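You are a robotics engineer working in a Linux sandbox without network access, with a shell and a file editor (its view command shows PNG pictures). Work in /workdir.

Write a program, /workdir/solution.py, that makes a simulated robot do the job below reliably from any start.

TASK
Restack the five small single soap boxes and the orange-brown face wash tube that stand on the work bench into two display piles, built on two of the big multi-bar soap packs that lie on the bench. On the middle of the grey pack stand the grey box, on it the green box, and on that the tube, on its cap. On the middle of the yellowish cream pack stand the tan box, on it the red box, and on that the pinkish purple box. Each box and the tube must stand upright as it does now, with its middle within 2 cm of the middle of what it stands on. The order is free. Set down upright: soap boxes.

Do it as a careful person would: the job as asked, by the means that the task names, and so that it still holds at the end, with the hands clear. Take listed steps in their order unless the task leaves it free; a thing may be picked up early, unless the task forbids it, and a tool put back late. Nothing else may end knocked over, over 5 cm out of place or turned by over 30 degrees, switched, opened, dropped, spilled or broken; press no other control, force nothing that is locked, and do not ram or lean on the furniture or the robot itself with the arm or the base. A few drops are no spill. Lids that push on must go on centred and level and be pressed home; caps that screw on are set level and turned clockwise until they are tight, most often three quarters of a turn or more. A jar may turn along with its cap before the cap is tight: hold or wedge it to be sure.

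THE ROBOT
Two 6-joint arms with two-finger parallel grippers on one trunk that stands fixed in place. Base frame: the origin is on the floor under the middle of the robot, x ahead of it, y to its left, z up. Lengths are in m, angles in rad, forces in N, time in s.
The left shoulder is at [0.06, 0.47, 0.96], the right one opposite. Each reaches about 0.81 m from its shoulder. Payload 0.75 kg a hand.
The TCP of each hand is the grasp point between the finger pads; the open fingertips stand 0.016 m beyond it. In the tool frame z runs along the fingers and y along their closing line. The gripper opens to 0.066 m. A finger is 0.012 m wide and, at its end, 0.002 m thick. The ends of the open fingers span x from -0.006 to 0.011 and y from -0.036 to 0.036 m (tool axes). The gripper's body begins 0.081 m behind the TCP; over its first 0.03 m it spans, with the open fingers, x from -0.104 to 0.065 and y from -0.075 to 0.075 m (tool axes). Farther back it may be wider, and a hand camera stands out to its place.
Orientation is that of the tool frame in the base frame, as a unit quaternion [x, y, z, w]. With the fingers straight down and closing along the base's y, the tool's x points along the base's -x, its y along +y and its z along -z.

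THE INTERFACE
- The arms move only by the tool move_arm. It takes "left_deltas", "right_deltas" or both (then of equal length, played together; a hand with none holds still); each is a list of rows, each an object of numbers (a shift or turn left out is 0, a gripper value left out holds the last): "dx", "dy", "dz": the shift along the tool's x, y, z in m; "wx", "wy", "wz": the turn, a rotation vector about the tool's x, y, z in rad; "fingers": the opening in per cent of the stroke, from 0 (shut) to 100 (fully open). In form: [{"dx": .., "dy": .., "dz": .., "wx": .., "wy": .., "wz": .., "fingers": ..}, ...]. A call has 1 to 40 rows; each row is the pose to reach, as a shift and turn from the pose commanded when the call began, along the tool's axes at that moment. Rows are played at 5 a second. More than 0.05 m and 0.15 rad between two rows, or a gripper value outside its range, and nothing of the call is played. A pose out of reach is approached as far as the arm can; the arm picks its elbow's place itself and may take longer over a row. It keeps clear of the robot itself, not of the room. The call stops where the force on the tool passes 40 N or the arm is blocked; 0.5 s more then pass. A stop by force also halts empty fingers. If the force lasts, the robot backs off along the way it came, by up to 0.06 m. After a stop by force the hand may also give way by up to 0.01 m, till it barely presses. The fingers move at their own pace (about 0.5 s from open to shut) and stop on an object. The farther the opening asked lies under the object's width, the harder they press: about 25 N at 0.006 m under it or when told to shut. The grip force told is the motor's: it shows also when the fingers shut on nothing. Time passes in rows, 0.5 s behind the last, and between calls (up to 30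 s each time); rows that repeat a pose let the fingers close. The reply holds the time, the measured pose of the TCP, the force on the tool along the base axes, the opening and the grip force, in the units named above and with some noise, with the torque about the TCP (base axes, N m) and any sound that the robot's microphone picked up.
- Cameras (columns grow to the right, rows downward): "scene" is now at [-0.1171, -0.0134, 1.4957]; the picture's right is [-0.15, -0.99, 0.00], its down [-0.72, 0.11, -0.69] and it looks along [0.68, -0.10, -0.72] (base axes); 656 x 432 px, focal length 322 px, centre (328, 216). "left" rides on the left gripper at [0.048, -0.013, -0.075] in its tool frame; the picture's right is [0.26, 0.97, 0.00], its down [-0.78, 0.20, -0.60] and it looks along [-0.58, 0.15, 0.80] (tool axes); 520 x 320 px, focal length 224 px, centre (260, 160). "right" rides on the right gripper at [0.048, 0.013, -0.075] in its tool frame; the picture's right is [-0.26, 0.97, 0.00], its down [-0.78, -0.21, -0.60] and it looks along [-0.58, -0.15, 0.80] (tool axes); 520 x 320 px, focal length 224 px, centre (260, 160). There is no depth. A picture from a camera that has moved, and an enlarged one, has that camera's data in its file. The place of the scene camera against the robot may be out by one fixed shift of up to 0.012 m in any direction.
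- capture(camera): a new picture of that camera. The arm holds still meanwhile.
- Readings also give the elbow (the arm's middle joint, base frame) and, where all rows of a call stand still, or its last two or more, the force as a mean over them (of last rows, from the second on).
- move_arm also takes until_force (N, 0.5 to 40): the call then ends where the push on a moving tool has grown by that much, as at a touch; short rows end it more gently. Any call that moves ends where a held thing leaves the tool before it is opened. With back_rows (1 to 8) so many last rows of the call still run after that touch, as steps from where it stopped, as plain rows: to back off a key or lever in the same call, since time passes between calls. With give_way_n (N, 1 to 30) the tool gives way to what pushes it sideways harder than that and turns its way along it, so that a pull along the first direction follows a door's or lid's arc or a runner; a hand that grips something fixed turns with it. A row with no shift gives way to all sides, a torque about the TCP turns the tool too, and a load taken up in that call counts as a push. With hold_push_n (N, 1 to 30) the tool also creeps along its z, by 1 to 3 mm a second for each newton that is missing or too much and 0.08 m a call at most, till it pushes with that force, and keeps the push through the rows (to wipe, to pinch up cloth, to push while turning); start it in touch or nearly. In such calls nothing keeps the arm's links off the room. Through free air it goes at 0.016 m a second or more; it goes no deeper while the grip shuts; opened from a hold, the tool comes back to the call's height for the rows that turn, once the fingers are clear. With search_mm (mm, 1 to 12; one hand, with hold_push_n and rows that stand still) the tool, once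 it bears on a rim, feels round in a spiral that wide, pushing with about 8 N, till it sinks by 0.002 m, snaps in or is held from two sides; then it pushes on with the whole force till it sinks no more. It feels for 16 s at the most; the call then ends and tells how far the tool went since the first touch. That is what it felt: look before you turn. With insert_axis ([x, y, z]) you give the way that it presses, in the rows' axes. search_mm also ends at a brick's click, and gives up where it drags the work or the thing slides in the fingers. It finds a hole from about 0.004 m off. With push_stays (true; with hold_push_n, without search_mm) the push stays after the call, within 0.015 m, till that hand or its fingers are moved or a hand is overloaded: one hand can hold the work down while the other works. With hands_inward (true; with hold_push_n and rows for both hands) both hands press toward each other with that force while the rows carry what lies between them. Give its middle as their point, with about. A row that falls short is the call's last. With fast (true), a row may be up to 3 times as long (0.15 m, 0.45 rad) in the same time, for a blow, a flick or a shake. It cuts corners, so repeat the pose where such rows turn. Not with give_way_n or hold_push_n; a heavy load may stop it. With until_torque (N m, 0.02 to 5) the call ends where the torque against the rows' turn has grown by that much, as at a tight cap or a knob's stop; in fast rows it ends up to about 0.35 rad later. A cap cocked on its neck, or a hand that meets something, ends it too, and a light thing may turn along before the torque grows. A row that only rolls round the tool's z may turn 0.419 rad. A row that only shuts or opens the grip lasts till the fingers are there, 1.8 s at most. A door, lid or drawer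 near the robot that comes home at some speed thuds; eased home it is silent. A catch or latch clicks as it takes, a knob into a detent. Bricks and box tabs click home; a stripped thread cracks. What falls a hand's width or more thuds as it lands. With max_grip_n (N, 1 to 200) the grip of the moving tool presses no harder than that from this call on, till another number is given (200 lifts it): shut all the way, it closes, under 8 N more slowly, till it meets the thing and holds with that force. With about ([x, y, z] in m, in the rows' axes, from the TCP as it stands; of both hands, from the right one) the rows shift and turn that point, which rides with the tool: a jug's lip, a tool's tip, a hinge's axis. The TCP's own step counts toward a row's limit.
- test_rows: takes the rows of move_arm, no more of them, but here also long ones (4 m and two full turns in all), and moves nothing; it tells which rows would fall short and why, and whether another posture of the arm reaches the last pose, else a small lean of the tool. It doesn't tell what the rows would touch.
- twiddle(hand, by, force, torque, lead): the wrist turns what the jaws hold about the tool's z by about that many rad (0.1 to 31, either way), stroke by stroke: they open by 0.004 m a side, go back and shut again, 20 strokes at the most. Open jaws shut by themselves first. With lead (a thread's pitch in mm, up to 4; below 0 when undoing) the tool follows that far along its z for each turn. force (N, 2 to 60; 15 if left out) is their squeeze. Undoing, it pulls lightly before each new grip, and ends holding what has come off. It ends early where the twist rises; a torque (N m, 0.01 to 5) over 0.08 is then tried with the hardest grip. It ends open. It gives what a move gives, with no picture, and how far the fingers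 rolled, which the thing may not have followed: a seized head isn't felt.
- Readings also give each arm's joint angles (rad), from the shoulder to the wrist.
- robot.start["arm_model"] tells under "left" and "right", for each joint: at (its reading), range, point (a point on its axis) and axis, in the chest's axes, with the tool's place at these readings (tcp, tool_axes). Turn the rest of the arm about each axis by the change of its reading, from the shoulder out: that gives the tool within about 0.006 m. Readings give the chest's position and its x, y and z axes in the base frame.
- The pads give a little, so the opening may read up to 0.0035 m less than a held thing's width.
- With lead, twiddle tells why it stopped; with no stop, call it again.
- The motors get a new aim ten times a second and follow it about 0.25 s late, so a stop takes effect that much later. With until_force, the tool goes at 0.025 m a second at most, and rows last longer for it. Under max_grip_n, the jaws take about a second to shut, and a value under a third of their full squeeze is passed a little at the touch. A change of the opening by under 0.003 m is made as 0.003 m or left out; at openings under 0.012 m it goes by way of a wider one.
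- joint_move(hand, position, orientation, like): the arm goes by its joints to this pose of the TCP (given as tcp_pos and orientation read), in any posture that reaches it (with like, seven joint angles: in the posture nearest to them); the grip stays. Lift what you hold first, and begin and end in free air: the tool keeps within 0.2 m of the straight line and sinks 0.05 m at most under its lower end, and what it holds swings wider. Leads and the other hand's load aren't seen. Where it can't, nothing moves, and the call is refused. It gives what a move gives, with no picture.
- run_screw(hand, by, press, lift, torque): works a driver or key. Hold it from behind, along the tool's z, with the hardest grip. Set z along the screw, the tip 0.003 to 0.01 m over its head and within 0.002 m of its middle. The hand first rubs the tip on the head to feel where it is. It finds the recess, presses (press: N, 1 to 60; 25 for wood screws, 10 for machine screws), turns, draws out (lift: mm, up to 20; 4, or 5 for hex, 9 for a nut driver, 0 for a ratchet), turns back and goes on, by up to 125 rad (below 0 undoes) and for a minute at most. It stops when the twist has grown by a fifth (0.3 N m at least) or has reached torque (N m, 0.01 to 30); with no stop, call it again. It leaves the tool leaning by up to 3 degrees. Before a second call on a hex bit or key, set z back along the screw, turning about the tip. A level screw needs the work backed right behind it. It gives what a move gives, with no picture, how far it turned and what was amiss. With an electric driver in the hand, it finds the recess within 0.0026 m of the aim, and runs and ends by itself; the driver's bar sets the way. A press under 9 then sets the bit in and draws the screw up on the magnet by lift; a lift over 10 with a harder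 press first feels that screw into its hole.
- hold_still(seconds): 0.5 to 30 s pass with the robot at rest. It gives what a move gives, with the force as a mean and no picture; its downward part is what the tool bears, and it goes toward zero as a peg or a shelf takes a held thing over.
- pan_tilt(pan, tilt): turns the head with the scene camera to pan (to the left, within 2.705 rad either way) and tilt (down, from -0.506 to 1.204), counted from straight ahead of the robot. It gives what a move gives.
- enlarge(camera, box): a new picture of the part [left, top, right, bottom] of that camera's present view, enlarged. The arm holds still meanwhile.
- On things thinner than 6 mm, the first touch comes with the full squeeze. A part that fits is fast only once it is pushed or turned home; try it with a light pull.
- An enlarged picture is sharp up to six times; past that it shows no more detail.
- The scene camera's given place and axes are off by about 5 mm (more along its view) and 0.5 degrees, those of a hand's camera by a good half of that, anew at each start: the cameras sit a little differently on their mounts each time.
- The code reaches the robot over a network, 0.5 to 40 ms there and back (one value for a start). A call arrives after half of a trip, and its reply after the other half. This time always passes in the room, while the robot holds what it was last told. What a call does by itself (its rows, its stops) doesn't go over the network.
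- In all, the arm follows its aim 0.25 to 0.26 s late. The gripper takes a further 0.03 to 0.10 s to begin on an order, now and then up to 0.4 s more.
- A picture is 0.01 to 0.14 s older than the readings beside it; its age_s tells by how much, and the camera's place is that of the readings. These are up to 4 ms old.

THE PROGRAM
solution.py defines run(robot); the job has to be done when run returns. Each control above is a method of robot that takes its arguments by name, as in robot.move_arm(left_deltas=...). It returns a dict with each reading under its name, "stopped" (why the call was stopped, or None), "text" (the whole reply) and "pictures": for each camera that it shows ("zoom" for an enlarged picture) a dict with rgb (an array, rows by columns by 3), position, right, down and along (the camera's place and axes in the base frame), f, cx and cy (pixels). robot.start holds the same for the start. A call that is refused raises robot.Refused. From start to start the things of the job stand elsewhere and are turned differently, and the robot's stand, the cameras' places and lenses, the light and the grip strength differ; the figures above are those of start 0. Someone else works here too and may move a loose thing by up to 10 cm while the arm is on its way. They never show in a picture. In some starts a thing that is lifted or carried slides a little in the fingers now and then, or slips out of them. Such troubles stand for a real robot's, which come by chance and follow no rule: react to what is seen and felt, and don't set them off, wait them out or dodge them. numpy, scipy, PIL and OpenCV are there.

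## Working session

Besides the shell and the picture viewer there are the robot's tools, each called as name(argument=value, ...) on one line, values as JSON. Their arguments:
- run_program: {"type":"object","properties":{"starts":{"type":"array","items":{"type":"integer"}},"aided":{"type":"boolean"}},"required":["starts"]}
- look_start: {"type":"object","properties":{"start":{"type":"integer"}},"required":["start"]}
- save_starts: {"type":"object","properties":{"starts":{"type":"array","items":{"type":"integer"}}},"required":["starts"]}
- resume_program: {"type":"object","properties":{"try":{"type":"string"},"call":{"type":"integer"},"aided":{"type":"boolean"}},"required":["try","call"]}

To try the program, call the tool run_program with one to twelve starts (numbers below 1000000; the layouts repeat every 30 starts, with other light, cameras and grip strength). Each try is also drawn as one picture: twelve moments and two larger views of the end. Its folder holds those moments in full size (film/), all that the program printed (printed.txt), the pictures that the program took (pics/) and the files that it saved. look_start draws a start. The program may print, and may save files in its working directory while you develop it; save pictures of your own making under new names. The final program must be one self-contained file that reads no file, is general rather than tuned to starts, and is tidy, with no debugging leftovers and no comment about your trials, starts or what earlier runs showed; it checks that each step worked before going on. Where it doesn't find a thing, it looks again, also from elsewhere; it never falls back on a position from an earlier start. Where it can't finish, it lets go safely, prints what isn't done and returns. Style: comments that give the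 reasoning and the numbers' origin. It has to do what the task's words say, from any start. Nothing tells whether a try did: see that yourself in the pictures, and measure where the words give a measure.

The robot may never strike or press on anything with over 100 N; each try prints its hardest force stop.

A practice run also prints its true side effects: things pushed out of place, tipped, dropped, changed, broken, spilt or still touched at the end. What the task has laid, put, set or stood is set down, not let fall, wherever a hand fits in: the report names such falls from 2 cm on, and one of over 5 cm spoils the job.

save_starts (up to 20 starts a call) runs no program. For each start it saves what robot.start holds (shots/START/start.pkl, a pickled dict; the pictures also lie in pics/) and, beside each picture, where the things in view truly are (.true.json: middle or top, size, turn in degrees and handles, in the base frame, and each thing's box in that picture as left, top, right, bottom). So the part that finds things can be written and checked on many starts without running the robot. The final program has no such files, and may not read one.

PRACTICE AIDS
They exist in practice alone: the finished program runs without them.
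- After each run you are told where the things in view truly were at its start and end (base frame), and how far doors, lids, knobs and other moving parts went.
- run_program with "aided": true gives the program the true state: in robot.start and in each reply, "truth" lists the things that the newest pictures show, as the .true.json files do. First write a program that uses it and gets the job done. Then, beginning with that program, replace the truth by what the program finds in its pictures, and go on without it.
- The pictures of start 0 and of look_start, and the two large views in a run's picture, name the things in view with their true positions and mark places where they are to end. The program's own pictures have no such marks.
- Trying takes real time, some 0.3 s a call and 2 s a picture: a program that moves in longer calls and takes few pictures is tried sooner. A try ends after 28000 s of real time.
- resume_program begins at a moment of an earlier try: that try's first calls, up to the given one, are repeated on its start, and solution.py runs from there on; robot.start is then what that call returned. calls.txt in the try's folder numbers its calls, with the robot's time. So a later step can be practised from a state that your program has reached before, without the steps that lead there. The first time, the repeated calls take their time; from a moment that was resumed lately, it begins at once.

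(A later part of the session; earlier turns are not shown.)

```bash
cd /workdir; cat src/0*.py 2>/dev/null; cat src/10_geometry.py src/20_pictures.py
```

```text
from collections import Counter, namedtuple
from contextlib import suppress

import cv2
import numpy as np
from scipy.ndimage import distance_transform_edt, map_coordinates
from scipy.optimize import least_squares
from scipy.spatial.transform import Rotation


class Trouble(Exception):
    """A step did not work out; the job takes a fresh look and plans again."""


class Awkward(Trouble):
    """A load sits in the fingers so that it can't be set down where it should."""


# ---------------------------------------------------------------- geometry

UP = np.array([0.0, 0.0, 1.0])
BENCH_Z = 0.85                          # height of the bench top
BENCH_X, BENCH_Y = (0.20, 0.76), (-0.70, 0.70)   # where the arms can reach it


def turn(vector):
    """Rotation matrix (or a stack of them) of a rotation vector."""
    return Rotation.from_rotvec(vector).as_matrix()


def turn_vector(matrix):
    return Rotation.from_matrix(matrix).as_rotvec()


def frame(position, axes=np.eye(3)):
    pose = np.eye(4)
    pose[:3, :3], pose[:3, 3] = axes, position
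    return pose


def apply(pose, points):
    """Points carried by a pose, or by each pose of a stack."""
    return points @ np.swapaxes(pose[..., :3, :3], -1, -2) + pose[..., None, :3, 3]


def nudge(pose, step, about=None):
    """The pose shifted by step[:3] and turned by step[3:], both in base axes."""
    step = np.asarray(step, float)
    about = pose[:3, 3] if about is None else about
    spin = turn(step[..., 3:])
    out = np.broadcast_to(pose, step.shape[:-1] + (4, 4)).copy()
    out[..., :3, :3] = spin @ pose[:3, :3]
    out[..., :3, 3] = about + spin @ (pose[:3, 3] - about) + step[..., :3]
    return out


def shifted(pose, shift):
    return frame(pose[:3, 3] + shift, pose[:3, :3])


def difference(start, end, about=None):
    """The step that nudges start onto end."""
    about = start[:3, 3] if about is None else about
    spin = end[:3, :3] @ start[:3, :3].T
    return np.r_[end[:3, 3] - about - spin @ (start[:3, 3] - about), turn_vector(spin)]


def levelled(pose):
    """The pose turned about its middle the shortest way until its z points up."""
    axis = np.cross(pose[:3, 2], UP)
    return nudge(pose, np.r_[0, 0, 0, unit(axis) * tilt(pose)])


def tilt(pose):
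    return np.arccos(np.clip(pose[2, 2], -1, 1))


def unit(vectors):
    return vectors / np.maximum(np.linalg.norm(vectors, axis=-1, keepdims=True), 1e-12)


def grid(*axes):
    return np.stack(np.meshgrid(*axes, indexing="ij"), -1).reshape(-1, len(axes))


def span(reach, step):
    """Values from -reach to reach, a step apart."""
    count = int(round(reach / step))
    return np.arange(-count, count + 1) * step


class Shape:
    """A solid lofted through level rings of corners, with its middle at the origin."""

    def __init__(self, rings):
        rings = np.asarray(rings, float)
        levels, n = rings.shape[:2]
        self.corners = rings.reshape(-1, 3)
        self.half = np.abs(self.corners).max(0)
        faces = [[i * n + j, i * n + (j + 1) % n, (i + 1) * n + (j + 1) % n, (i + 1) * n + j]
                 for i in range(levels - 1) for j in range(n)]
        faces += [list(range(n))[::-1], list(range((levels - 1) * n, levels * n))]
        self.faces = [self.corners[face] for face in faces]
        self.middles = np.array([face.mean(0) for face in self.faces])
        self.normals = unit(np.array([np.cross(face, np.roll(face, -1, 0)).sum(0)
                                      for face in self.faces]))
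        beside = {}
        for index, face in enumerate(faces):
            for a, b in zip(face, np.roll(face, -1)):
                beside.setdefault((min(a, b), max(a, b)), []).append(index)
        self.ends, self.beside = np.array(list(beside)), np.array(list(beside.values()))
        self.sharp = np.prod(self.normals[self.beside], axis=1).sum(1) < 0.5

    def edges(self, pose, eye, step):
        """Points along the edges seen from eye, their directions, and which are outline."""
        eye = (eye - pose[:3, 3]) @ pose[:3, :3]
        first, second = (((eye - self.middles) * self.normals).sum(1) > 0)[self.beside].T
        seen = np.flatnonzero((first != second) | (first & second & self.sharp))
        a, b = np.moveaxis(self.corners[self.ends[seen]], 1, 0)
        counts = np.maximum(1, np.round(np.linalg.norm(b - a, axis=1) / step)).astype(int)
        edge = np.repeat(np.arange(len(seen)), counts)
        share = np.concatenate([(np.arange(count) + 0.5) / count for count in counts])
        return a[edge] + share[:, None] * (b - a)[edge], unit(b - a)[edge], (first != second)[seen][edge]

    def surface(self, step):
        """Points about a step apart on the four-sided faces, and their normals."""
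        points, normals = [], []
        for face, normal in zip(self.faces, self.normals):
            if len(face) == 4:
                counts = [max(1, int(round(np.linalg.norm(face[k] - face[0]) / step))) for k in (1, 3)]
                s, t = grid(*[(np.arange(c) + 0.5) / c for c in counts]).T[..., None]
                points.append((1 - t) * ((1 - s) * face[0] + s * face[1])
                              + t * ((1 - s) * face[3] + s * face[2]))
                normals.append(np.tile(normal, (len(s), 1)))
        return np.concatenate(points), np.concatenate(normals)


def cuboid(*size):
    corners = [(1, 1), (-1, 1), (-1, -1), (1, -1)]
    return Shape(np.array([[(x, y, z) for x, y in corners] for z in (-1, 1)]) * size / 2)


# The tube's elliptic sections as fitted to its outline: height over the foot of the cap,
# half the width along the crimp (its x) and half the thickness across it (its y).
TUBE_SECTIONS = np.array([(0.0, 0.0212, 0.0212), (0.025, 0.022, 0.022), (0.05, 0.0237, 0.0207),
                          (0.08, 0.0258, 0.017), (0.11, 0.028, 0.0115), (0.14, 0.0302, 0.0062),
                          (0.17, 0.0322, 0.001)])


def tube_shape():
    angles = np.arange(24) * np.pi / 12
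    return Shape([np.c_[a * np.cos(angles), b * np.sin(angles), np.full(24, z - 0.085)]
                  for z, a, b in TUBE_SECTIONS])


# ---------------------------------------------------------------- pictures

def blur(image, sigma):
    return cv2.GaussianBlur(image, (0, 0), max(sigma, 0.3))


def sample(image, pixels):
    """The image's values at an array of (column, row) places."""
    flat = pixels.reshape(-1, 2).astype(np.float32)
    count = len(flat)
    flat = np.resize(flat, (count // 1024 + 1, 1024, 2))    # remap takes no very long rows
    values = cv2.remap(image, flat, None, cv2.INTER_LINEAR, borderMode=cv2.BORDER_REPLICATE)
    return values.reshape((-1,) + image.shape[2:])[:count].reshape(pixels.shape[:-1] + image.shape[2:])


def square(side):
    return np.ones((max(1, int(side)),) * 2, np.uint8)


# Logarithms of red, green and blue to lightness, redness and yellowness.
OPPONENT = np.array([[1 / 3, 1, 0.5], [1 / 3, -1, 0.5], [1 / 3, 0, -1]], np.float32)


class View:
    """A picture and its camera. Colours are logarithms counted from the bench top's,
    which takes out the light and the camera's brightness and colour cast."""

    def __init__(self, picture, correction=np.eye(4), white=None, balls=()):
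        axes = np.array([picture["right"], picture["down"], picture["along"]]).T
        self.pose = correction @ frame(picture["position"], Rotation.from_matrix(axes).as_matrix())
        self.focal = picture["f"]
        self.centre = np.array([picture["cx"], picture["cy"]]) - 0.5
        self.size = np.array(picture["rgb"].shape[1::-1])
        colour = np.log(picture["rgb"].astype(np.float32) + 12) @ OPPONENT   # 12 tames dark grain
        self.white = self.bench_colour(colour) if white is None else white
        self.colour = colour - self.white
        self.balls = balls      # middles and radii of the robot's thick parts
        self.cache = {}

    @property
    def eye(self):
        return self.pose[:3, 3]

    def project(self, points):
        local = (points - self.eye) @ self.pose[:3, :3]
        return local[..., :2] / np.maximum(local[..., 2:], 1e-3) * self.focal + self.centre

    def scale(self, point):
        """Pixels to a metre at that point."""
        return self.focal / max((point - self.eye) @ self.pose[:3, 2], 0.03)

    def holds(self, pixels):
        return ((pixels > 2) & (pixels < self.size - 3)).all(-1)

    def bench_colour(self, colour):
        """Most of the bench is bare, and lighter than what stands on it or hides it."""
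        pixels = self.project(grid(np.arange(0.3, 0.7, 0.01), np.arange(-0.6, 0.6, 0.01), [BENCH_Z]))
        pixels = pixels[self.holds(pixels)]
        values = sample(colour, pixels) if len(pixels) > 50 else colour.reshape(-1, 3)
        return np.median(values[values[:, 0] >= np.median(values[:, 0])], axis=0)

    def blurred(self, sigma):
        key = round(np.log2(max(sigma, 0.5)) * 4)
        if key not in self.cache:
            self.cache[key] = blur(self.colour, 2 ** (key / 4))
        return self.cache[key]

    def clear(self):
        """1 where the picture does not show the robot, which is black in broad patches,
        though grey on its thick parts where the light falls on them."""
        if "clear" not in self.cache:
            light, red, yellow = np.moveaxis(self.blurred(1.5), -1, 0)
            black = ((light < -1.0) & (np.hypot(red, yellow) < 0.13)).astype(np.uint8)
            black = cv2.morphologyEx(black, cv2.MORPH_OPEN, square(7))
            for middle, radius in self.balls:
                column, row = np.clip(self.project(middle), -1e4, 1e4).astype(int)
                cv2.circle(black, (column, row), int(radius * self.scale(middle)), 1, -1)
            self.cache["clear"] = 1 - cv2.dilate(black, square(9)).astype(np.float32)
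        return self.cache["clear"]

    def detail(self, sigma):
        """Lightness at the scale of sigma pixels, less shading, in units of its local contrast."""
        key = ("detail", round(np.log2(max(sigma, 0.7)) * 4))
        if key not in self.cache:
            sigma, clear = 2 ** (key[1] / 4), self.clear()

            def mean(image, width):
                return blur(image * clear, width) / (blur(clear, width) + 1e-3)

            band = mean(self.colour[..., 0], sigma) - mean(self.colour[..., 0], 3 * sigma)
            self.cache[key] = clear * band / np.sqrt(mean(band ** 2, 4 * sigma) + 0.015 ** 2)
        return self.cache[key]

    def features(self, scale):
        """Colour and busyness of print, both over about 3 mm at scale pixels to a metre."""
        if "features" not in self.cache:
            band = (self.blurred(0.0008 * scale) - self.blurred(0.0025 * scale))[..., 0]
            self.cache["features"] = np.dstack([self.blurred(0.003 * scale),
                                                np.sqrt(blur(band ** 2, 0.003 * scale))])
        return self.cache["features"]

    def bare(self, scale):
        """1 where the picture shows bare bench: pale, grey and unprinted."""
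        light, red, yellow, busy = np.moveaxis(self.features(scale), -1, 0)
        return ((light > -0.35) & (np.hypot(red, yellow) < 0.05) & (busy < 0.035)).astype(np.uint8)


def contrast(step):
    """Size of a colour step; hue counts more, as shadows leave it alone."""
    return np.sqrt(step[..., 0] ** 2 + 3 * (step[..., 1:] ** 2).sum(-1))
```

```bash
cd /workdir; cat src/30_things.py
```

```text
# ---------------------------------------------------------------- things, and how they are seen

PRINT_SCALES = (0.002, 0.0009)          # the patterns repeat every 10 mm, letters are 1 mm strokes
UNSEEN = 0.25                           # a hidden edge scores as much as a line drawn at random
REFUTED, CONFIRMED, CERTAIN = 0.3, 0.47, 0.75    # degrees of evidence


class Thing:
    """One of the job's things: its form, its colours, where it is and the print seen on it."""

    def __init__(self, name, size, shape, top, side):
        self.name, self.size, self.shape = name, np.array(size), shape
        self.colours = np.array([side, top])
        self.is_box, self.is_pack, self.is_tube = (name.endswith(kind) for kind in ("box", "pack", "tube"))
        # Its axes as it stands upright, and in the ways it may lie: a box on either end or
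        # flat, the tube on either side, where it leans 5 degrees onto its crimp.
        quarters = [(0, 1, 0), (1, 0, 0)] * self.is_box + [(1.06, 0, 0)] * self.is_tube
        self.rests = [[np.eye(3)]] + [list(turn(np.outer([1, -1], axis) * np.pi / 2)) for axis in quarters]
        self.pose = self.last = None
        self.alarms = 0         # how often it seemed gone, and was not
        self.spots, self.spot_normals = shape.surface(0.011)
        self.skin, self.skin_normals = shape.surface(0.0016)
        self.print = np.zeros((len(self.skin), len(PRINT_SCALES)), np.float32)
        self.sharpness = np.zeros(len(self.skin))       # 0 where the print is not yet known

    @property
    def position(self):
        return self.pose[:3, 3]

    def lose(self):
        """It is no longer known where it is, only where it was last."""
        if self.pose is not None:
            self.pose, self.last, self.alarms = None, self.position, 0


def job_things():
    """Sizes in m. Colours (lightness, redness, yellowness against the bench top) are the
    medians of a face that looks up and of one that looks sideways. The drawn outlines are a
    little smaller than the things: boxes have eased edges, packs lie in clear film."""
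    box = (0.09, 0.037, 0.064), cuboid(0.0895, 0.0364, 0.0634)
    things = [
        Thing("red box", *box, (-0.26, 0.29, 0.25), (-0.79, 0.37, 0.29)),
        Thing("purple box", *box, (-0.16, 0.17, -0.04), (-0.65, 0.23, -0.02)),
        Thing("tan box", *box, (-0.17, 0.12, 0.23), (-0.59, 0.10, 0.25)),
        Thing("green box", *box, (-0.06, -0.03, 0.17), (-0.51, -0.01, 0.19)),
        Thing("tube", (0.064, 0.044, 0.17), tube_shape(), (-0.45, 0.36, 0.42), (-0.82, 0.39, 0.45)),
        Thing("cream pack", (0.081, 0.138, 0.056), cuboid(0.078, 0.134, 0.055),
              (-0.19, 0.02, 0.10), (-0.48, 0.04, 0.17)),
        Thing("grey pack", (0.072, 0.132, 0.059), cuboid(0.069, 0.128, 0.058),
              (-0.20, 0.0, -0.02), (-0.50, 0.0, 0.0)),
        Thing("grey box", *box, (-0.03, -0.03, -0.02), (-0.68, -0.01, -0.01)),
    ]
    return {thing.name: thing for thing in things}


def distances(view, others):
    """A picture of how far off the nearest of the others is; 9 m where there is none."""
    image = np.full(view.size[::-1], 9, np.float32)
    for other, where in sorted(others, key=lambda pair: -np.linalg.norm(pair[1][:3, 3] - view.eye)):
        if ((apply(where, other.shape.corners) - view.eye) @ view.pose[:3, 2]).min() > 0.01:
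            cv2.fillConvexPoly(image, silhouette(view, other, where), np.linalg.norm(where[:3, 3] - view.eye))
    return image


def unhidden(view, pose, others):
    """A picture that is 1 where neither the robot nor a nearer thing is in the way."""
    return view.clear() * (distances(view, others) > np.linalg.norm(pose[:3, 3] - view.eye) - 1e-5)


def distance_to(thing, pose, points):
    """Signed distance from the points to the thing; the tube counts as a stack of rounded slabs."""
    local = (points - pose[:3, 3]) @ pose[:3, :3]
    half, rounding = thing.size / 2, np.zeros(1)
    if thing.is_tube:
        a, b = (np.interp(local[..., 2] + half[2], TUBE_SECTIONS[:, 0], TUBE_SECTIONS[:, k]) for k in (1, 2))
        half, rounding = np.stack([a - b, 0 * b, b * 0 + half[2] - b], -1), b
    beyond = np.abs(local) - half
    return np.linalg.norm(np.maximum(beyond, 0), axis=-1) + np.minimum(beyond.max(-1), 0) - rounding


def silhouette(view, thing, pose):
    return cv2.convexHull(np.clip(view.project(apply(pose, thing.shape.corners)), -1e4, 1e4).astype(np.int32))


def facing(view, pose, points, normals):
    """Cosine between the faces' normals and the way to the camera."""
    return (unit(view.eye - apply(pose, points)) * (normals @ np.swapaxes(pose[..., :3, :3], -1, -2))).sum(-1)


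def likeness(features, colour):
    """0 to 1: how well features agree with a colour. The bare bench is as pale as
    some of the things, but those are printed all over."""
    vivid = np.hypot(*colour[1:])
    off = ((features[..., 0] - colour[0]) / 0.25) ** 2
    # Light thrown back by the bench washes vivid colours out more or less, but leaves their hue.
    along, tolerance = unit(colour[1:]), 0.028 + 0.17 * vivid
    change = features[..., 1:3] - colour[1:]
    off += (change @ along / (tolerance + 0.25 * vivid ** 2)) ** 2 + (change @ [along[1], -along[0]] / tolerance) ** 2
    return np.exp(-off / 2) * np.clip((features[..., 3] - 0.015) / 0.025 + (vivid > 0.3), 0, 1)


def likeness_maps(view, thing, scale):
    """Pictures of the likeness to the thing's side, to its top and to either."""
    if thing.name not in view.cache:
        side, top = (likeness(view.features(scale), colour) for colour in thing.colours)
        maps = np.dstack([side, top, np.maximum(side, top)]).astype(np.float32)
        view.cache[thing.name] = np.where(view.clear()[..., None] > 0, maps, np.float32(0.3))
    return view.cache[thing.name]


def colour_score(view, thing, poses, scale, depth):
    """For each pose, the share of the thing's faces that shows its colours. depth is the picture
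    of the other things' distances: their colours are no sign of a thing behind them."""
    maps, scores = likeness_maps(view, thing, scale), []
    for some in np.array_split(poses, len(poses) // 500 + 1):
        pixels = view.project(apply(some, thing.spots))
        weight = np.maximum(facing(view, some, thing.spots, thing.spot_normals), 0)
        side, top, _ = np.moveaxis(sample(maps, pixels), -1, 0)
        value = np.where(some[:, 2, :3] @ thing.spot_normals.T > 0.7, top, side)
        seen = view.holds(pixels) & (sample(depth, pixels) > np.linalg.norm(some[:, None, :3, 3] - view.eye, axis=2))
        scores.append((np.where(seen, value, 0.2) * weight).sum(1) / weight.sum(1))
    return np.concatenate(scores)


def edge_points(view, thing, pose, step):
    """Points on the thing's seen edges, their pixels, the ways along and (outward) across
    the edges in the picture, and which of them are outline."""
    points, ways, outline = thing.shape.edges(pose, view.eye, step)
    pixels = view.project(apply(pose, points))
    along = unit(view.project(apply(pose, points + 1e-4 * ways)) - pixels)
    across = along[:, ::-1] * [1, -1]
    across *= np.where(((pixels - pixels.mean(0)) * across).sum(1, keepdims=True) < 0, -1, 1)
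    return points, pixels, along, across, outline


def outline_score(view, thing, pose, poses, width, scale, free=None):
    """For each of the poses near pose: how much of its edges the picture shows within width,
    and how much more of the thing's colours lie just inside its outline than outside."""
    points, _, along, across, outline = edge_points(view, thing, pose, 0.005)
    near = view.scale(pose[:3, 3])
    reach = max(width * near, 0.8)
    image = view.blurred(0.6 * reach)
    pixels = view.project(apply(poses, points))
    # A true edge keeps its sign over some millimetres; the print's little steps do not.
    step = contrast(sum(sample(image, pixels + k * near * along + reach * across)
                        - sample(image, pixels + k * near * along - reach * across)
                        for k in (-0.003, 0, 0.003)) / 3)
    seen = view.holds(pixels) * sample(view.clear() if free is None else free, pixels)
    edges = (seen * step / (step + 0.2) + (1 - seen) * UNSEEN).mean(-1)
    alike = likeness_maps(view, thing, scale)[..., 2].copy()
    rim, out = pixels[:, outline], near * across[outline]
    drop = seen[:, outline] * (sample(alike, rim - 0.005 * out) - sample(alike, rim + 0.008 * out))
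    return edges + 0.5 * drop.mean(-1)


def known_print(view, thing, pose, stride=1):
    """Indices of the learnt skin points that face the camera."""
    known = np.flatnonzero(thing.sharpness > 0)[::stride]
    return known[facing(view, pose, thing.skin[known], thing.skin_normals[known]) > 0.25]


def print_score(view, thing, pose, poses, level, free=None):
    """For each of the poses near pose, the correlation of the learnt print with the
    picture and the area of print (m^2) that it rests on."""
    known = known_print(view, thing, pose, 3)
    image = view.detail(PRINT_SCALES[level] * view.scale(pose[:3, 3]))
    pixels = view.project(apply(poses, thing.skin[known]))
    seen = view.holds(pixels) * sample(view.clear() if free is None else free, pixels)
    value, learnt = sample(image, pixels), thing.print[known, level]
    norm = np.sqrt((seen * value ** 2).sum(-1) * (seen * learnt ** 2).sum(-1))
    return (seen * value * learnt).sum(-1) / (norm + 5), seen.sum(-1) * 3 * 0.0016 ** 2


def learn_print(view, thing, pose, others):
    """Keep the print of those parts of the thing that this view shows best so far."""
    pixels = view.project(apply(pose, thing.skin))
    scale = view.scale(pose[:3, 3])
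    free = cv2.erode(unhidden(view, pose, others), square(2 * int(0.002 * scale) + 1))
    cosine = facing(view, pose, thing.skin, thing.skin_normals)
    sharpness = np.where(cosine > 0.25, cosine * scale, 0) * view.holds(pixels) * (sample(free, pixels) > 0.99)
    better = sharpness > 1.6 * thing.sharpness
    if better.any():
        for level, size in enumerate(PRINT_SCALES):
            thing.print[better, level] = sample(view.detail(size * scale), pixels[better])
        thing.sharpness[better] = sharpness[better]


def misfit(view, thing, pose, others, reach):
    """A function that tells how badly a pose within reach of this one explains the picture:
    the gaps from the thing's edges to the picture's, and the differences of the print."""
    scale, free = view.scale(pose[:3, 3]), unhidden(view, pose, others)
    points, pixels, along, across, _ = edge_points(view, thing, pose, 0.003)
    seen = view.holds(pixels) & (sample(free, pixels) > 0.99)
    points, pixels, along, across = points[seen], pixels[seen], along[seen], across[seen]
    radius = max(2, int(round(reach * scale)))
    offsets = np.arange(-radius - 2, radius + 3)
    lines = pixels[:, None] + offsets[:, None] * across[:, None]
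    profile = np.mean([sample(view.blurred(0.7), lines + k * scale * along[:, None])
                       for k in span(0.0012, 0.0006)], axis=0)
    strength, offsets = contrast(profile[:, 2:] - profile[:, :-2]), offsets[1:-1]
    best = (strength * np.exp(-0.5 * (offsets / radius) ** 2))[:, 1:-1].argmax(1) + 1
    before, peak, after = (strength[np.arange(len(best)), best + k] for k in (-1, 0, 1))
    fraction = np.clip(0.5 * (before - after) / np.minimum(before - 2 * peak + after, -1e-6), -1, 1)
    found = pixels + (offsets[best] + fraction)[:, None] * across
    weight = peak / (peak + 0.1) / (0.4 + 0.3 * radius)

    level = 0 if reach > 0.002 else 1
    known = known_print(view, thing, pose, 2)
    pixels = view.project(apply(pose, thing.skin[known]))
    known = known[view.holds(pixels) & (sample(free, pixels) > 0.99)]
    image = view.detail(PRINT_SCALES[level] * scale) if len(known) else view.clear()
    skin, learnt = thing.skin[known], thing.print[known, level]

    def residuals(trial):
        gaps = ((view.project(apply(trial, points)) - found) * across).sum(1) * weight
        prints = smooth_sample(image, view.project(apply(trial, skin))) - learnt
        return np.r_[0.5 * gaps / np.sqrt(1 + np.abs(gaps)), 0.3 * prints]   # far gaps count little
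    return residuals


def smooth_sample(image, pixels):
    """As sample, but free of its 1/32 pixel steps, so that it can be differentiated."""
    return map_coordinates(image, pixels[:, ::-1].T, order=1, mode="nearest")


def fit(sights, poses_of, spread, start=None, reaches=(0.003, 0.0015, 0.001)):
    """The parameters that best explain the sights, a list of (view, thing, others).
    poses_of gives a pose for each sight; spread is how far from zero a parameter may be expected."""
    values = np.zeros(len(spread)) if start is None else start
    for reach in reaches:
        terms = [misfit(view, thing, pose, others, reach)
                 for (view, thing, others), pose in zip(sights, poses_of(values))]

        def residuals(change):
            trial = values + change
            return np.concatenate([term(pose) for term, pose in zip(terms, poses_of(trial))] + [trial / spread])

        values = values + least_squares(residuals, np.zeros(len(spread)), x_scale=spread, max_nfev=8, ftol=1e-3).x
    return values


def doubt(shift, angle):
    return np.r_[[shift] * 3, [angle] * 3]


def peaks(scores, places, count, apart):
    """Indices of the best scores whose places lie apart from each other."""
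    chosen, scores = [], scores.astype(float)
    while len(chosen) < count and np.isfinite(scores.max()):
        chosen.append(scores.argmax())
        scores[np.linalg.norm(places - places[chosen[-1]], axis=1) < apart] = -np.inf
    return chosen


def slide(values):
    """The step of a thing that moves by x, y and yaw on a level face."""
    values = np.asarray(values, float)
    return np.concatenate([values[..., :2], np.zeros(values.shape[:-1] + (3,)), values[..., 2:]], -1)


def rest_height(thing, axes):
    return -(thing.shape.corners @ axes[2]).min()


def search(view, thing, rest, places, known):
    """Likely poses of the thing at any of the places, lying as rest has it: (score, pose), best
    first. known are the other things with their poses: it cannot be where they are."""
    places = places + rest_height(thing, rest) * UP
    for other, where in known:
        places = places[distance_to(other, where, places) > 0.012]
    if not len(places):
        return []
    scale, depth, pixels = view.scale(places.mean(0)), distances(view, known), view.project(places)
    alike = likeness_maps(view, thing, scale)[..., 2]
    alike = np.where(sample(depth, pixels) > np.linalg.norm(places - view.eye, axis=1),
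                     *(sample(blur(image, 0.012 * scale), pixels) for image in (alike, alike * (depth > 8))))
    places = places[alike >= max(np.sort(alike)[-2000:][0], 0.4 * alike.max())]
    poses = nudge(frame((0, 0, 0), rest), np.c_[np.repeat(places, 12, 0), np.zeros((12 * len(places), 2)),
                                                np.tile(np.arange(12) * np.pi / 6, len(places))])
    if not thing.is_tube or rest[2, 2] > 0.9:       # half a turn leaves its outline the same
        poses = poses.reshape(-1, 12, 4, 4)[:, :6].reshape(-1, 4, 4)
    results = []
    for index in peaks(colour_score(view, thing, poses, scale, depth), poses[:, :3, 3], 5, 0.04):
        pose = poses[index]
        free = unhidden(view, pose, known)
        for shift, step, yaws, width in ((0.02, 0.004, span(np.pi / 2, np.pi / 18), 0.003),
                                         (0.006, 0.002, span(0.2, 0.05), 0.0018),
                                         (0.002, 0.001, span(0.04, 0.02), 0.0012)):
            trials = []
            for turned in nudge(pose, slide(grid([0], [0], yaws))):
                near = nudge(turned, slide(grid(span(shift, step), span(shift, step), [0])))
                scores = outline_score(view, thing, turned, near, width, scale, free)
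                trials.append((scores.max(), near[scores.argmax()]))
            scores, best = map(np.array, zip(*trials))
            scores = scores + 0.5 * colour_score(view, thing, best, scale, depth)
            pose = best[scores.argmax()]
        results.append((scores.max(), pose))
    return sorted(results, key=lambda result: -result[0])


def evidence(view, thing, pose, others):
    """How well the picture bears the pose out, and how much of the thing (m^2) it shows.
    A true pose gives the print a correlation of 0.5 to 0.9, a false one under 0.3; a crisp
    outline adds to that. The tube is mostly plain, so its outline alone has to tell."""
    free, scale = unhidden(view, pose, others), view.scale(pose[:3, 3])
    pixels = edge_points(view, thing, pose, 0.005)[1]
    share = (view.holds(pixels) * sample(free, pixels)).mean()
    outline = outline_score(view, thing, pose, pose[None], 0.001, scale, free)[0]
    outline = (outline - UNSEEN * (1 - share)) / max(share, 0.3)
    if thing.is_tube:
        return outline, share ** 3 * thing.size[0] * thing.size[2]
    match, area = print_score(view, thing, pose, pose[None], 1, free)
    return match[0] + max(0.0, outline - 0.55), area[0]


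def track(view, thing, guess, reach, others, spread, about=None):
    """The thing's pose, sought up to reach to either side of the guess as the camera sees it.
    spread is the doubt in the guess (shifts, and turns about that point), for what the
    picture leaves open."""
    about = guess[:3, 3] if about is None else about
    distance = np.linalg.norm(guess[:3, 3] - view.eye)
    ray = (guess[:3, 3] - view.eye) / distance
    side = unit(np.cross(ray, view.pose[:3, 1]))
    swings = np.array([side, np.cross(ray, side)]) / distance
    scale, free = view.scale(guess[:3, 3]), unhidden(view, guess, others)

    def around(pose, shift, step, width, level=0):
        turns = grid(span(shift, step), span(shift, step)) @ swings
        poses = nudge(pose, np.c_[0 * turns, turns], view.eye)
        match, area = print_score(view, thing, pose, poses, level, free)
        return poses, outline_score(view, thing, pose, poses, width, scale, free) + match * area / (area + 1e-3)

    poses, scores = around(guess, reach, 0.0025, 0.003)
    scores += 0.5 * colour_score(view, thing, poses, scale, distances(view, others))
    scores -= 0.1 * ((poses[:, :3, 3] - guess[:3, 3]) ** 2).sum(1) / reach ** 2
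    depths = [0] if distance > 0.5 or reach < 0.01 else span(0.012, 0.012)   # from afar depth hardly shows
    found = []
    for index in peaks(scores, poses[:, :3, 3], 3, 0.008):
        trials = []
        for depth, roll in grid(depths, span(0.06, 0.06)):
            near, values = around(nudge(poses[index], np.r_[depth * ray, roll * ray]), 0.003, 0.0015, 0.002)
            trials.append((values.max(), near[values.argmax()]))
        start = difference(guess, max(trials, key=lambda trial: trial[0])[1], about)
        step = fit([(view, thing, others)], lambda step: [nudge(guess, step, about)], spread, start)
        pose = nudge(guess, step, about)
        found.append((around(pose, 0, 1, 0.001, 1)[1][0], pose))
        belief, area = evidence(view, thing, pose, others)
        if belief > CERTAIN and area > 2e-3:
            break
    return max(found, key=lambda result: result[0])[1]


def settle_on_level(view, thing, pose, others):
    """The pose refined by shifts and turns on the level face that the thing stands on."""
    return nudge(pose, slide(fit([(view, thing, others)], lambda step: [nudge(pose, slide(step))],
                                 np.array([0.01, 0.01, 0.1]))))


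def track_in_hand(view, thing, hand, held, others):
    """The pose of a thing that was at held in the hand, and may have slid and turned since."""
    scale, free = view.scale(hand[:3, 3]), unhidden(view, hand @ held, others)

    def scan(pose, shifts, turns, width):
        trials = []
        for angle in turns:
            turned = nudge(pose, np.r_[0, 0, 0, angle * hand[:3, 1]], hand[:3, 3])
            near = nudge(turned, np.c_[shifts, 0 * shifts])
            scores = outline_score(view, thing, turned, near, width, scale, free)
            if not thing.is_tube:
                scores += print_score(view, thing, turned, near, 0, free)[0]
            trials.append((scores.max(), near[scores.argmax()]))
        return max(trials, key=lambda trial: trial[0])[1]

    def refine(pose):
        shifts = grid(span(0.004, 0.002), span(sway, 0.0015), span(0.004, 0.002)) @ hand[:3, :3].T
        pose = scan(pose, shifts, span(0.05, 0.025), 0.0015)
        local = np.linalg.inv(hand) @ pose
        step = fit([(view, thing, others)], lambda step: [hand @ nudge(local, step)],
                   np.array([0.003, sway, 0.003, 0.003, 0.05, 0.003]))
        pose = hand @ nudge(local, step)
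        return evidence(view, thing, pose, others)[0], pose

    # The pads centre the thing and square it up. Only from close by can a camera tell better.
    across = held[:3, np.abs(held[1, :3]).argmax()]
    held = nudge(held, np.r_[0, -held[1, 3], 0, np.cross(across, [0, np.sign(across[1]), 0])])
    sway = 0.003 if np.linalg.norm(view.eye - hand[:3, 3]) < 0.2 else 0.0002
    found = [refine(hand @ held)]
    if found[0][0] < CERTAIN:
        # It slides downward, at most until it leaves the fingertips, or up where it is set on something.
        aside = unit(np.cross(hand[:3, 1], UP))
        shifts = grid(span(0.015, 0.0025), np.arange(-0.02, 0.056, 0.0025)) @ [aside, np.cross(hand[:3, 1], aside)]
        found.append(refine(scan(hand @ held, shifts, span(0.7, 0.07), 0.0025)))
    return max(found, key=lambda result: result[0])[1]
```

```bash
cd /workdir; cat src/35_scene.py src/40_arm.py
```

```text
# ---------------------------------------------------------------- the bench as the head sees it

HEAD_TILT = 0.8                         # centres the reachable part of the bench
CELL = 0.01
MAP_X, MAP_Y = np.arange(0.1, 1.0, CELL), np.arange(-0.95, 0.95, CELL)
CELLS = grid(MAP_X, MAP_Y, BENCH_Z + np.arange(30) * CELL).reshape(len(MAP_X), len(MAP_Y), -1, 3)
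MID_BENCH = np.array([0.47, 0.0, BENCH_Z])
FOUND = 0.8     # outline and colour score: true finds reach 0.9 to 1.4, look-alikes 0.6 to 0.8


class Scene:
    """Where the job's things are, what else is on the bench, and the pictures that tell."""

    def __init__(self, robot, arms):
        self.robot, self.arms = robot, arms
        self.things = job_things()
        self.correction = np.eye(4)     # of the scene camera's given pose
        self.white = self.plain = self.on_bench = None
        self.filled = self.clutter = self.was_bare = None
        self.walls = BENCH_Y

    def placed(self, but=None):
        return [(thing, thing.pose) for thing in self.things.values()
                if thing.pose is not None and thing is not but]

    def missing(self):
        return [thing for thing in self.things.values() if thing.pose is None]

    def view(self, picture):
        return View(picture, self.correction, self.white, [ball for arm in self.arms for ball in arm.bulk()])

    def aim_head(self, pan=0.0):
        self.robot.pan_tilt(pan=pan, tilt=HEAD_TILT)
        self.robot.hold_still(seconds=0.5)
        self.plain = self.view(self.robot.capture(camera="scene")["pictures"]["scene"])

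    def enlarged(self, middle, width):
        size = np.array([width, width * self.plain.size[1] / self.plain.size[0]])
        corner = np.round(np.clip(middle - size / 2, 0, self.plain.size - size))
        box = np.r_[corner, corner + np.round(size)]
        return self.robot.enlarge(camera="scene", box=[int(side) for side in box])["pictures"]["zoom"]

    def close_up(self, thing, pose, margin=0.02):
        """The thing and margin around it, enlarged by up to six times."""
        pixels = self.plain.project(apply(pose, thing.shape.corners))
        size = np.ptp(pixels, axis=0) + 2 * margin * self.plain.scale(pose[:3, 3])
        width = max(110, int(size[0]), int(size[1] * self.plain.size[0] / self.plain.size[1]))
        return self.view(self.enlarged((pixels.min(0) + pixels.max(0)) / 2, width))

    def overview(self):
        """A strip across the whole bench, joined from three enlargements."""
        row = self.plain.project(MID_BENCH + 0.02 * UP)[1]
        tiles = [self.enlarged(np.array([column, row]), 287) for column in (143.5, 325.5, 507.5)]
        lefts = [int(round(tiles[0]["cx"] - tile["cx"])) for tile in tiles]
        height, width = tiles[0]["rgb"].shape[:2]
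        strip = np.zeros((height, lefts[-1] + width, 3), np.uint8)
        for left, tile in zip(lefts, tiles):
            strip[:, left:left + width] = tile["rgb"]
        view = self.view(dict(tiles[0], rgb=strip))
        self.white = view.white
        return view

    def map_bench(self, view):
        """The bench's outline is the hull of the bare patches that reach into the work area."""
        pixels = view.project(CELLS[:, :, 0])
        bare = sample(view.bare(view.scale(MID_BENCH)), pixels) * view.holds(pixels)
        patches = cv2.morphologyEx(bare, cv2.MORPH_OPEN, square(3))
        _, labels = cv2.connectedComponents(patches, connectivity=4)
        middle = labels[np.ix_((MAP_X > 0.45) & (MAP_X < 0.7), np.abs(MAP_Y) < 0.55)]
        large = [label for label in np.unique(middle[middle > 0]) if (middle == label).sum() > 40]
        if not large:
            raise Trouble("the bench is not in sight")
        cells = np.argwhere(np.isin(labels, large))
        self.walls = MAP_Y[cells[:, 1].min()], MAP_Y[cells[:, 1].max()]
        cells = np.r_[cells, np.c_[np.full(len(cells), len(MAP_X) - 1), cells[:, 1]]]   # it goes on behind
        hull = cv2.convexHull(cells[:, ::-1].astype(np.int32))
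        self.on_bench = cv2.fillConvexPoly(np.zeros_like(bare), hull, 1)

    def map_clutter(self, view):
        """Mark the cells that other things may fill: columns up from the bench, as far as the line
        of sight keeps meeting something that is neither bare bench nor of the job. The job's
        things may hide the foot of a low one (10 cm); taller things would show beside them."""
        scale = view.scale(MID_BENCH)
        bare, ours = view.bare(scale), np.zeros(view.size[::-1], np.uint8)
        room = cv2.erode(self.on_bench, square(7)) > 0
        for thing, pose in self.placed():
            cv2.fillConvexPoly(ours, silhouette(view, thing, pose), 1)
            room &= distance_to(thing, pose, CELLS[:, :, 2]) > 0.025
        ours = cv2.dilate(ours, square(0.024 * scale))      # with their shadows
        other = cv2.morphologyEx((1 - bare) * (1 - ours), cv2.MORPH_OPEN, square(0.012 * scale))   # less scratches
        pixels = view.project(CELLS)
        met, hidden = sample(other, pixels) > 0, sample(ours, pixels) > 0
        met &= np.logical_and.accumulate(met | hidden, axis=2) & room[..., None]
        met[..., 10:] &= met[..., :1]
        filled = np.logical_or.accumulate(met[..., ::-1], axis=2)[..., ::-1]
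        # What was seen empty stays so, unless something has been put there or has gone astray.
        if self.filled is not None and not self.missing():
            come = cv2.morphologyEx((met[..., 0] & self.was_bare).astype(np.uint8), cv2.MORPH_OPEN, square(2))
            filled &= self.filled | (cv2.dilate(come, square(3)) > 0)[..., None]
        self.was_bare = sample(bare, pixels[:, :, 0]) > 0
        self.set_clutter(filled)

    def carve(self, view, scale):
        """A hand's camera looks from the side, and shows many of those cells to be empty."""
        cells = CELLS[self.filled]
        pixels = view.project(cells)
        empty = sample(cv2.erode(view.bare(scale), square(0.008 * scale)), pixels) * view.holds(pixels) > 0
        filled = self.filled.copy()
        filled[self.filled] = ~empty | (np.linalg.norm(cells - view.eye, axis=1) > 0.4)
        self.set_clutter(np.logical_and.accumulate(filled, axis=2))

    def set_clutter(self, filled):
        """Keep the distance to the nearest filled cell, for each cell of the room over the bench."""
        self.filled = filled
        empty = np.pad(~filled, ((0, 0), (0, 0), (0, 20)), constant_values=True)
        self.clutter = (distance_transform_edt(empty) - 1) * CELL

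    def look_up(self, table, points):
        """The entries of a table over MAP_X, MAP_Y (and the heights) at these points."""
        cells = np.round((points - [MAP_X[0], MAP_Y[0], BENCH_Z]) / CELL).astype(int)[..., :table.ndim]
        return table[tuple(np.moveaxis(np.clip(cells, 0, np.array(table.shape) - 1), -1, 0))]

    def bench_places(self):
        places = grid(np.arange(*BENCH_X, 0.007), np.arange(*BENCH_Y, 0.007), [BENCH_Z])
        return places[self.look_up(self.on_bench, places) > 0]

    def haunts(self, thing, view, closer):
        """Pictures, ways to rest and places in which to seek a thing: on the bench and on what
        stands near its last place, upright first and then knocked over."""
        places = self.bench_places()
        levels = [(view, places[view.holds(view.project(places))])]
        for other, where in self.placed(thing):
            near = thing.last is None or np.linalg.norm((where[:3, 3] - thing.last)[:2]) < 0.2
            if near and not (other.is_tube or thing.is_pack):
                top = where[:3, 3] + rest_height(other, -where[:3, :3]) * UP
                levels.append((closer(thing, frame(top + thing.size[2] / 2 * UP), 0.05),
                               top + grid(span(0.05, 0.005), span(0.05, 0.005), [0])))
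        return [(view, rests[0], places) for rests in thing.rests for view, places in levels]

    def find(self, thing, haunts, closer):
        """Seek the thing and check the likeliest places in the views that closer gives.
        Sets its pose, or None; returns the view that showed it."""
        known, found = self.placed(thing), [(FOUND, None, None)]
        for view, rest, places in haunts:
            results = search(view, thing, rest, places, known)
            for score, pose in results[:2]:
                if score > max(results[0][0] - 0.15, FOUND / 2):
                    view = closer(thing, pose)
                    pose = settle_on_level(view, thing, pose, known)
                    scale, free = view.scale(pose[:3, 3]), unhidden(view, pose, known)
                    score = (outline_score(view, thing, pose, pose[None], 0.001, scale, free)[0]
                             + 0.5 * colour_score(view, thing, pose[None], scale, distances(view, known))[0])
                    found.append((score, pose, view))
            if max(result[0] for result in found) > 1.05:       # beyond doubt
                break
        thing.score, thing.pose, view = max(found, key=lambda result: result[0])
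        return view

    def find_again(self, thing, view, closer):
        """Seek a thing that has gone astray. Its outline fits several ways round; the print tells
        which is meant, and faces that were never seen count neither for nor against."""
        view = self.find(thing, self.haunts(thing, view, closer), closer)
        if view is not None:
            halves = [(0, 0, 0), (0, 0, np.pi)] + [(np.pi, 0, 0), (0, np.pi, 0)] * thing.is_box
            others = self.placed(thing)
            free = unhidden(view, thing.pose, others)
            poses = [settle_on_level(view, thing, thing.pose @ frame((0, 0, 0), turn(half)), others) for half in halves]
            matches = [print_score(view, thing, pose, pose[None], 1, free) for pose in poses]
            thing.pose = poses[np.argmax([(match[0] - 0.35) * area[0] for match, area in matches])]
            learn_print(view, thing, thing.pose, others)

    def calibrate(self, views):
        """The camera's height and level are given some 10 mm and 0.5 degrees off, which would
        skew the piles. The boxes' known size and upright stand show both errors."""
        things = [thing for thing, _ in self.placed() if thing.is_box]
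        eye = self.plain.eye

        def moved(values):      # the bench as seen from the given pose of the camera
            return nudge(np.eye(4), np.r_[0, 0, values[:3], 0], eye)

        def stands(values):
            return [nudge(thing.pose, slide(step)) for thing, step in zip(things, values[3:].reshape(-1, 3))]

        values = fit([(views[thing.name], thing, self.placed(thing)) for thing in things],
                     lambda values: [moved(values) @ pose for pose in stands(values)],
                     np.r_[0.008, 0.004, 0.004, np.tile([0.03, 0.03, 0.1], len(things))],
                     reaches=(0.002, 0.0012, 0.001, 0.001))
        change = np.linalg.inv(moved(values))
        self.correction = change @ self.correction
        for view in [self.plain, *views.values()]:
            view.pose = change @ view.pose
        for thing, pose in self.placed():
            middle = apply(change, thing.position[None])[0]
            ray = middle - self.plain.eye
            thing.pose = frame(middle + ray * (pose[2, 3] - middle[2]) / ray[2], pose[:3, :3])
        return change

    def first_survey(self):
        """Find everything standing upright, true the camera, and learn the things' print."""
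        overview = self.overview()
        self.map_bench(overview)
        haunts = [(overview, np.eye(3), self.bench_places())]
        views = {name: self.find(thing, haunts, self.close_up) for name, thing in self.things.items()}
        views = {name: view for name, view in views.items() if self.things[name].pose is not None}
        overview.pose = self.calibrate(views) @ overview.pose
        for name, view in views.items():
            thing = self.things[name]
            thing.pose = settle_on_level(view, thing, thing.pose, self.placed(thing))
            learn_print(view, thing, thing.pose, self.placed(thing))
        self.map_bench(overview)
        self.map_clutter(overview)

    def still_there(self, thing):
        """The evidence of a close-up that the thing is where it was; its pose is refined then.
        A thing that is hidden gets the benefit of the doubt."""
        view, others = self.close_up(thing, thing.pose), self.placed(thing)
        pose = settle_on_level(view, thing, thing.pose, others)
        belief, area = evidence(view, thing, pose, others)
        if belief > CONFIRMED and area > 1.5e-3:
            thing.pose = pose
            learn_print(view, thing, pose, others)
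        return belief if area > 6e-4 else CONFIRMED

    def check_near(self, point, reach, but=None):
        """Make sure that nothing that stood within reach of the point has been moved meanwhile.
        After two false alarms over a thing, it is the arm's shadow rather than the thing."""
        for thing, pose in self.placed(but):
            near = np.linalg.norm((pose[:3, 3] - point)[:2]) < reach
            if near and thing.alarms < 2 and self.still_there(thing) < REFUTED:
                thing.alarms += 1
                raise Trouble(f"the {thing.name} is no longer where it was")

    def refresh(self, but=None):
        """Check on every thing, and seek anew those that are not where they were, from below up."""
        for thing, _ in self.placed(but):
            if self.still_there(thing) < CONFIRMED:
                thing.lose()
        overview = self.overview()
        for thing in sorted(self.missing(), key=lambda thing: 0 if thing.last is None else thing.last[2]):
            self.find_again(thing, overview, self.close_up)
        if but is None:     # else an arm is over the bench
            self.map_clutter(overview)
# ---------------------------------------------------------------- the arms

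def tool_axes(heading, lean):
    """Fingers leaning from straight down toward the heading, and closing level."""
    return turn(heading * UP) @ turn([0, np.pi - lean, 0])


class Links:
    """An arm's kinematics, from the model that the robot gives of itself."""

    def __init__(self, model, chest):
        points = np.array(model["point"])
        self.shoulder = points[1] + chest
        self.upper = np.linalg.norm(points[3] - points[1])
        self.fore = np.linalg.norm(points[5] - points[3])
        self.hand = np.linalg.norm(model["tcp"] - points[5])
        # The upper arm is cranked: it leans forward by this much when its joint reads zero.
        self.crank = np.arccos(unit(points[3] - points[1])[2]) * np.sign(
            np.cross(UP, points[3] - points[1]) @ model["axis"][1]) - model["at"][1]
        self.low, self.high = np.delete(model["range"], 2, axis=0).T

    def solve(self, poses):
        """Joint angles (elbow up, wrist bent down), elbow and wrist for a stack of tool poses."""
        wrist = poses[..., :3, 3] - self.hand * poses[..., :3, 2]
        x, y, z = np.moveaxis(wrist - self.shoulder, -1, 0)
        swing, stretch = np.arctan2(y, x), np.sqrt(x * x + y * y + z * z)
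        bend = np.arccos(np.clip((stretch ** 2 - self.upper ** 2 - self.fore ** 2)
                                 / (2 * self.upper * self.fore), -1, 1))
        lift = np.arctan2(np.hypot(x, y), z) - np.arctan2(self.fore * np.sin(bend),
                                                          self.upper + self.fore * np.cos(bend))
        swung = turn(swing[..., None] * UP)
        elbow = self.shoulder + self.upper * (swung @ turn(lift[..., None] * [0, 1, 0]))[..., 2]
        local = np.swapaxes(swung @ turn((lift + bend)[..., None] * [0, 1, 0]), -1, -2) @ poses[..., :3, :3]
        angles = np.stack([swing, lift - self.crank, bend + self.crank,
                           np.arctan2(local[..., 1, 2], local[..., 0, 2]),
                           np.arccos(np.clip(local[..., 2, 2], -1, 1)),
                           np.arctan2(local[..., 2, 1], -local[..., 2, 0])], -1)
        return angles, elbow, wrist

    def forward(self, angles):
        swing, lift, bend, roll, pitch, spin = angles
        upper = turn(swing * UP) @ turn([0, lift + self.crank, 0])
        fore = upper @ turn([0, bend - self.crank, 0])
        axes = fore @ turn(roll * UP) @ turn([0, pitch, 0]) @ turn(spin * UP)
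        return frame(self.shoulder + self.upper * upper[:, 2] + self.fore * fore[:, 2]
                     + self.hand * axes[:, 2], axes)
```

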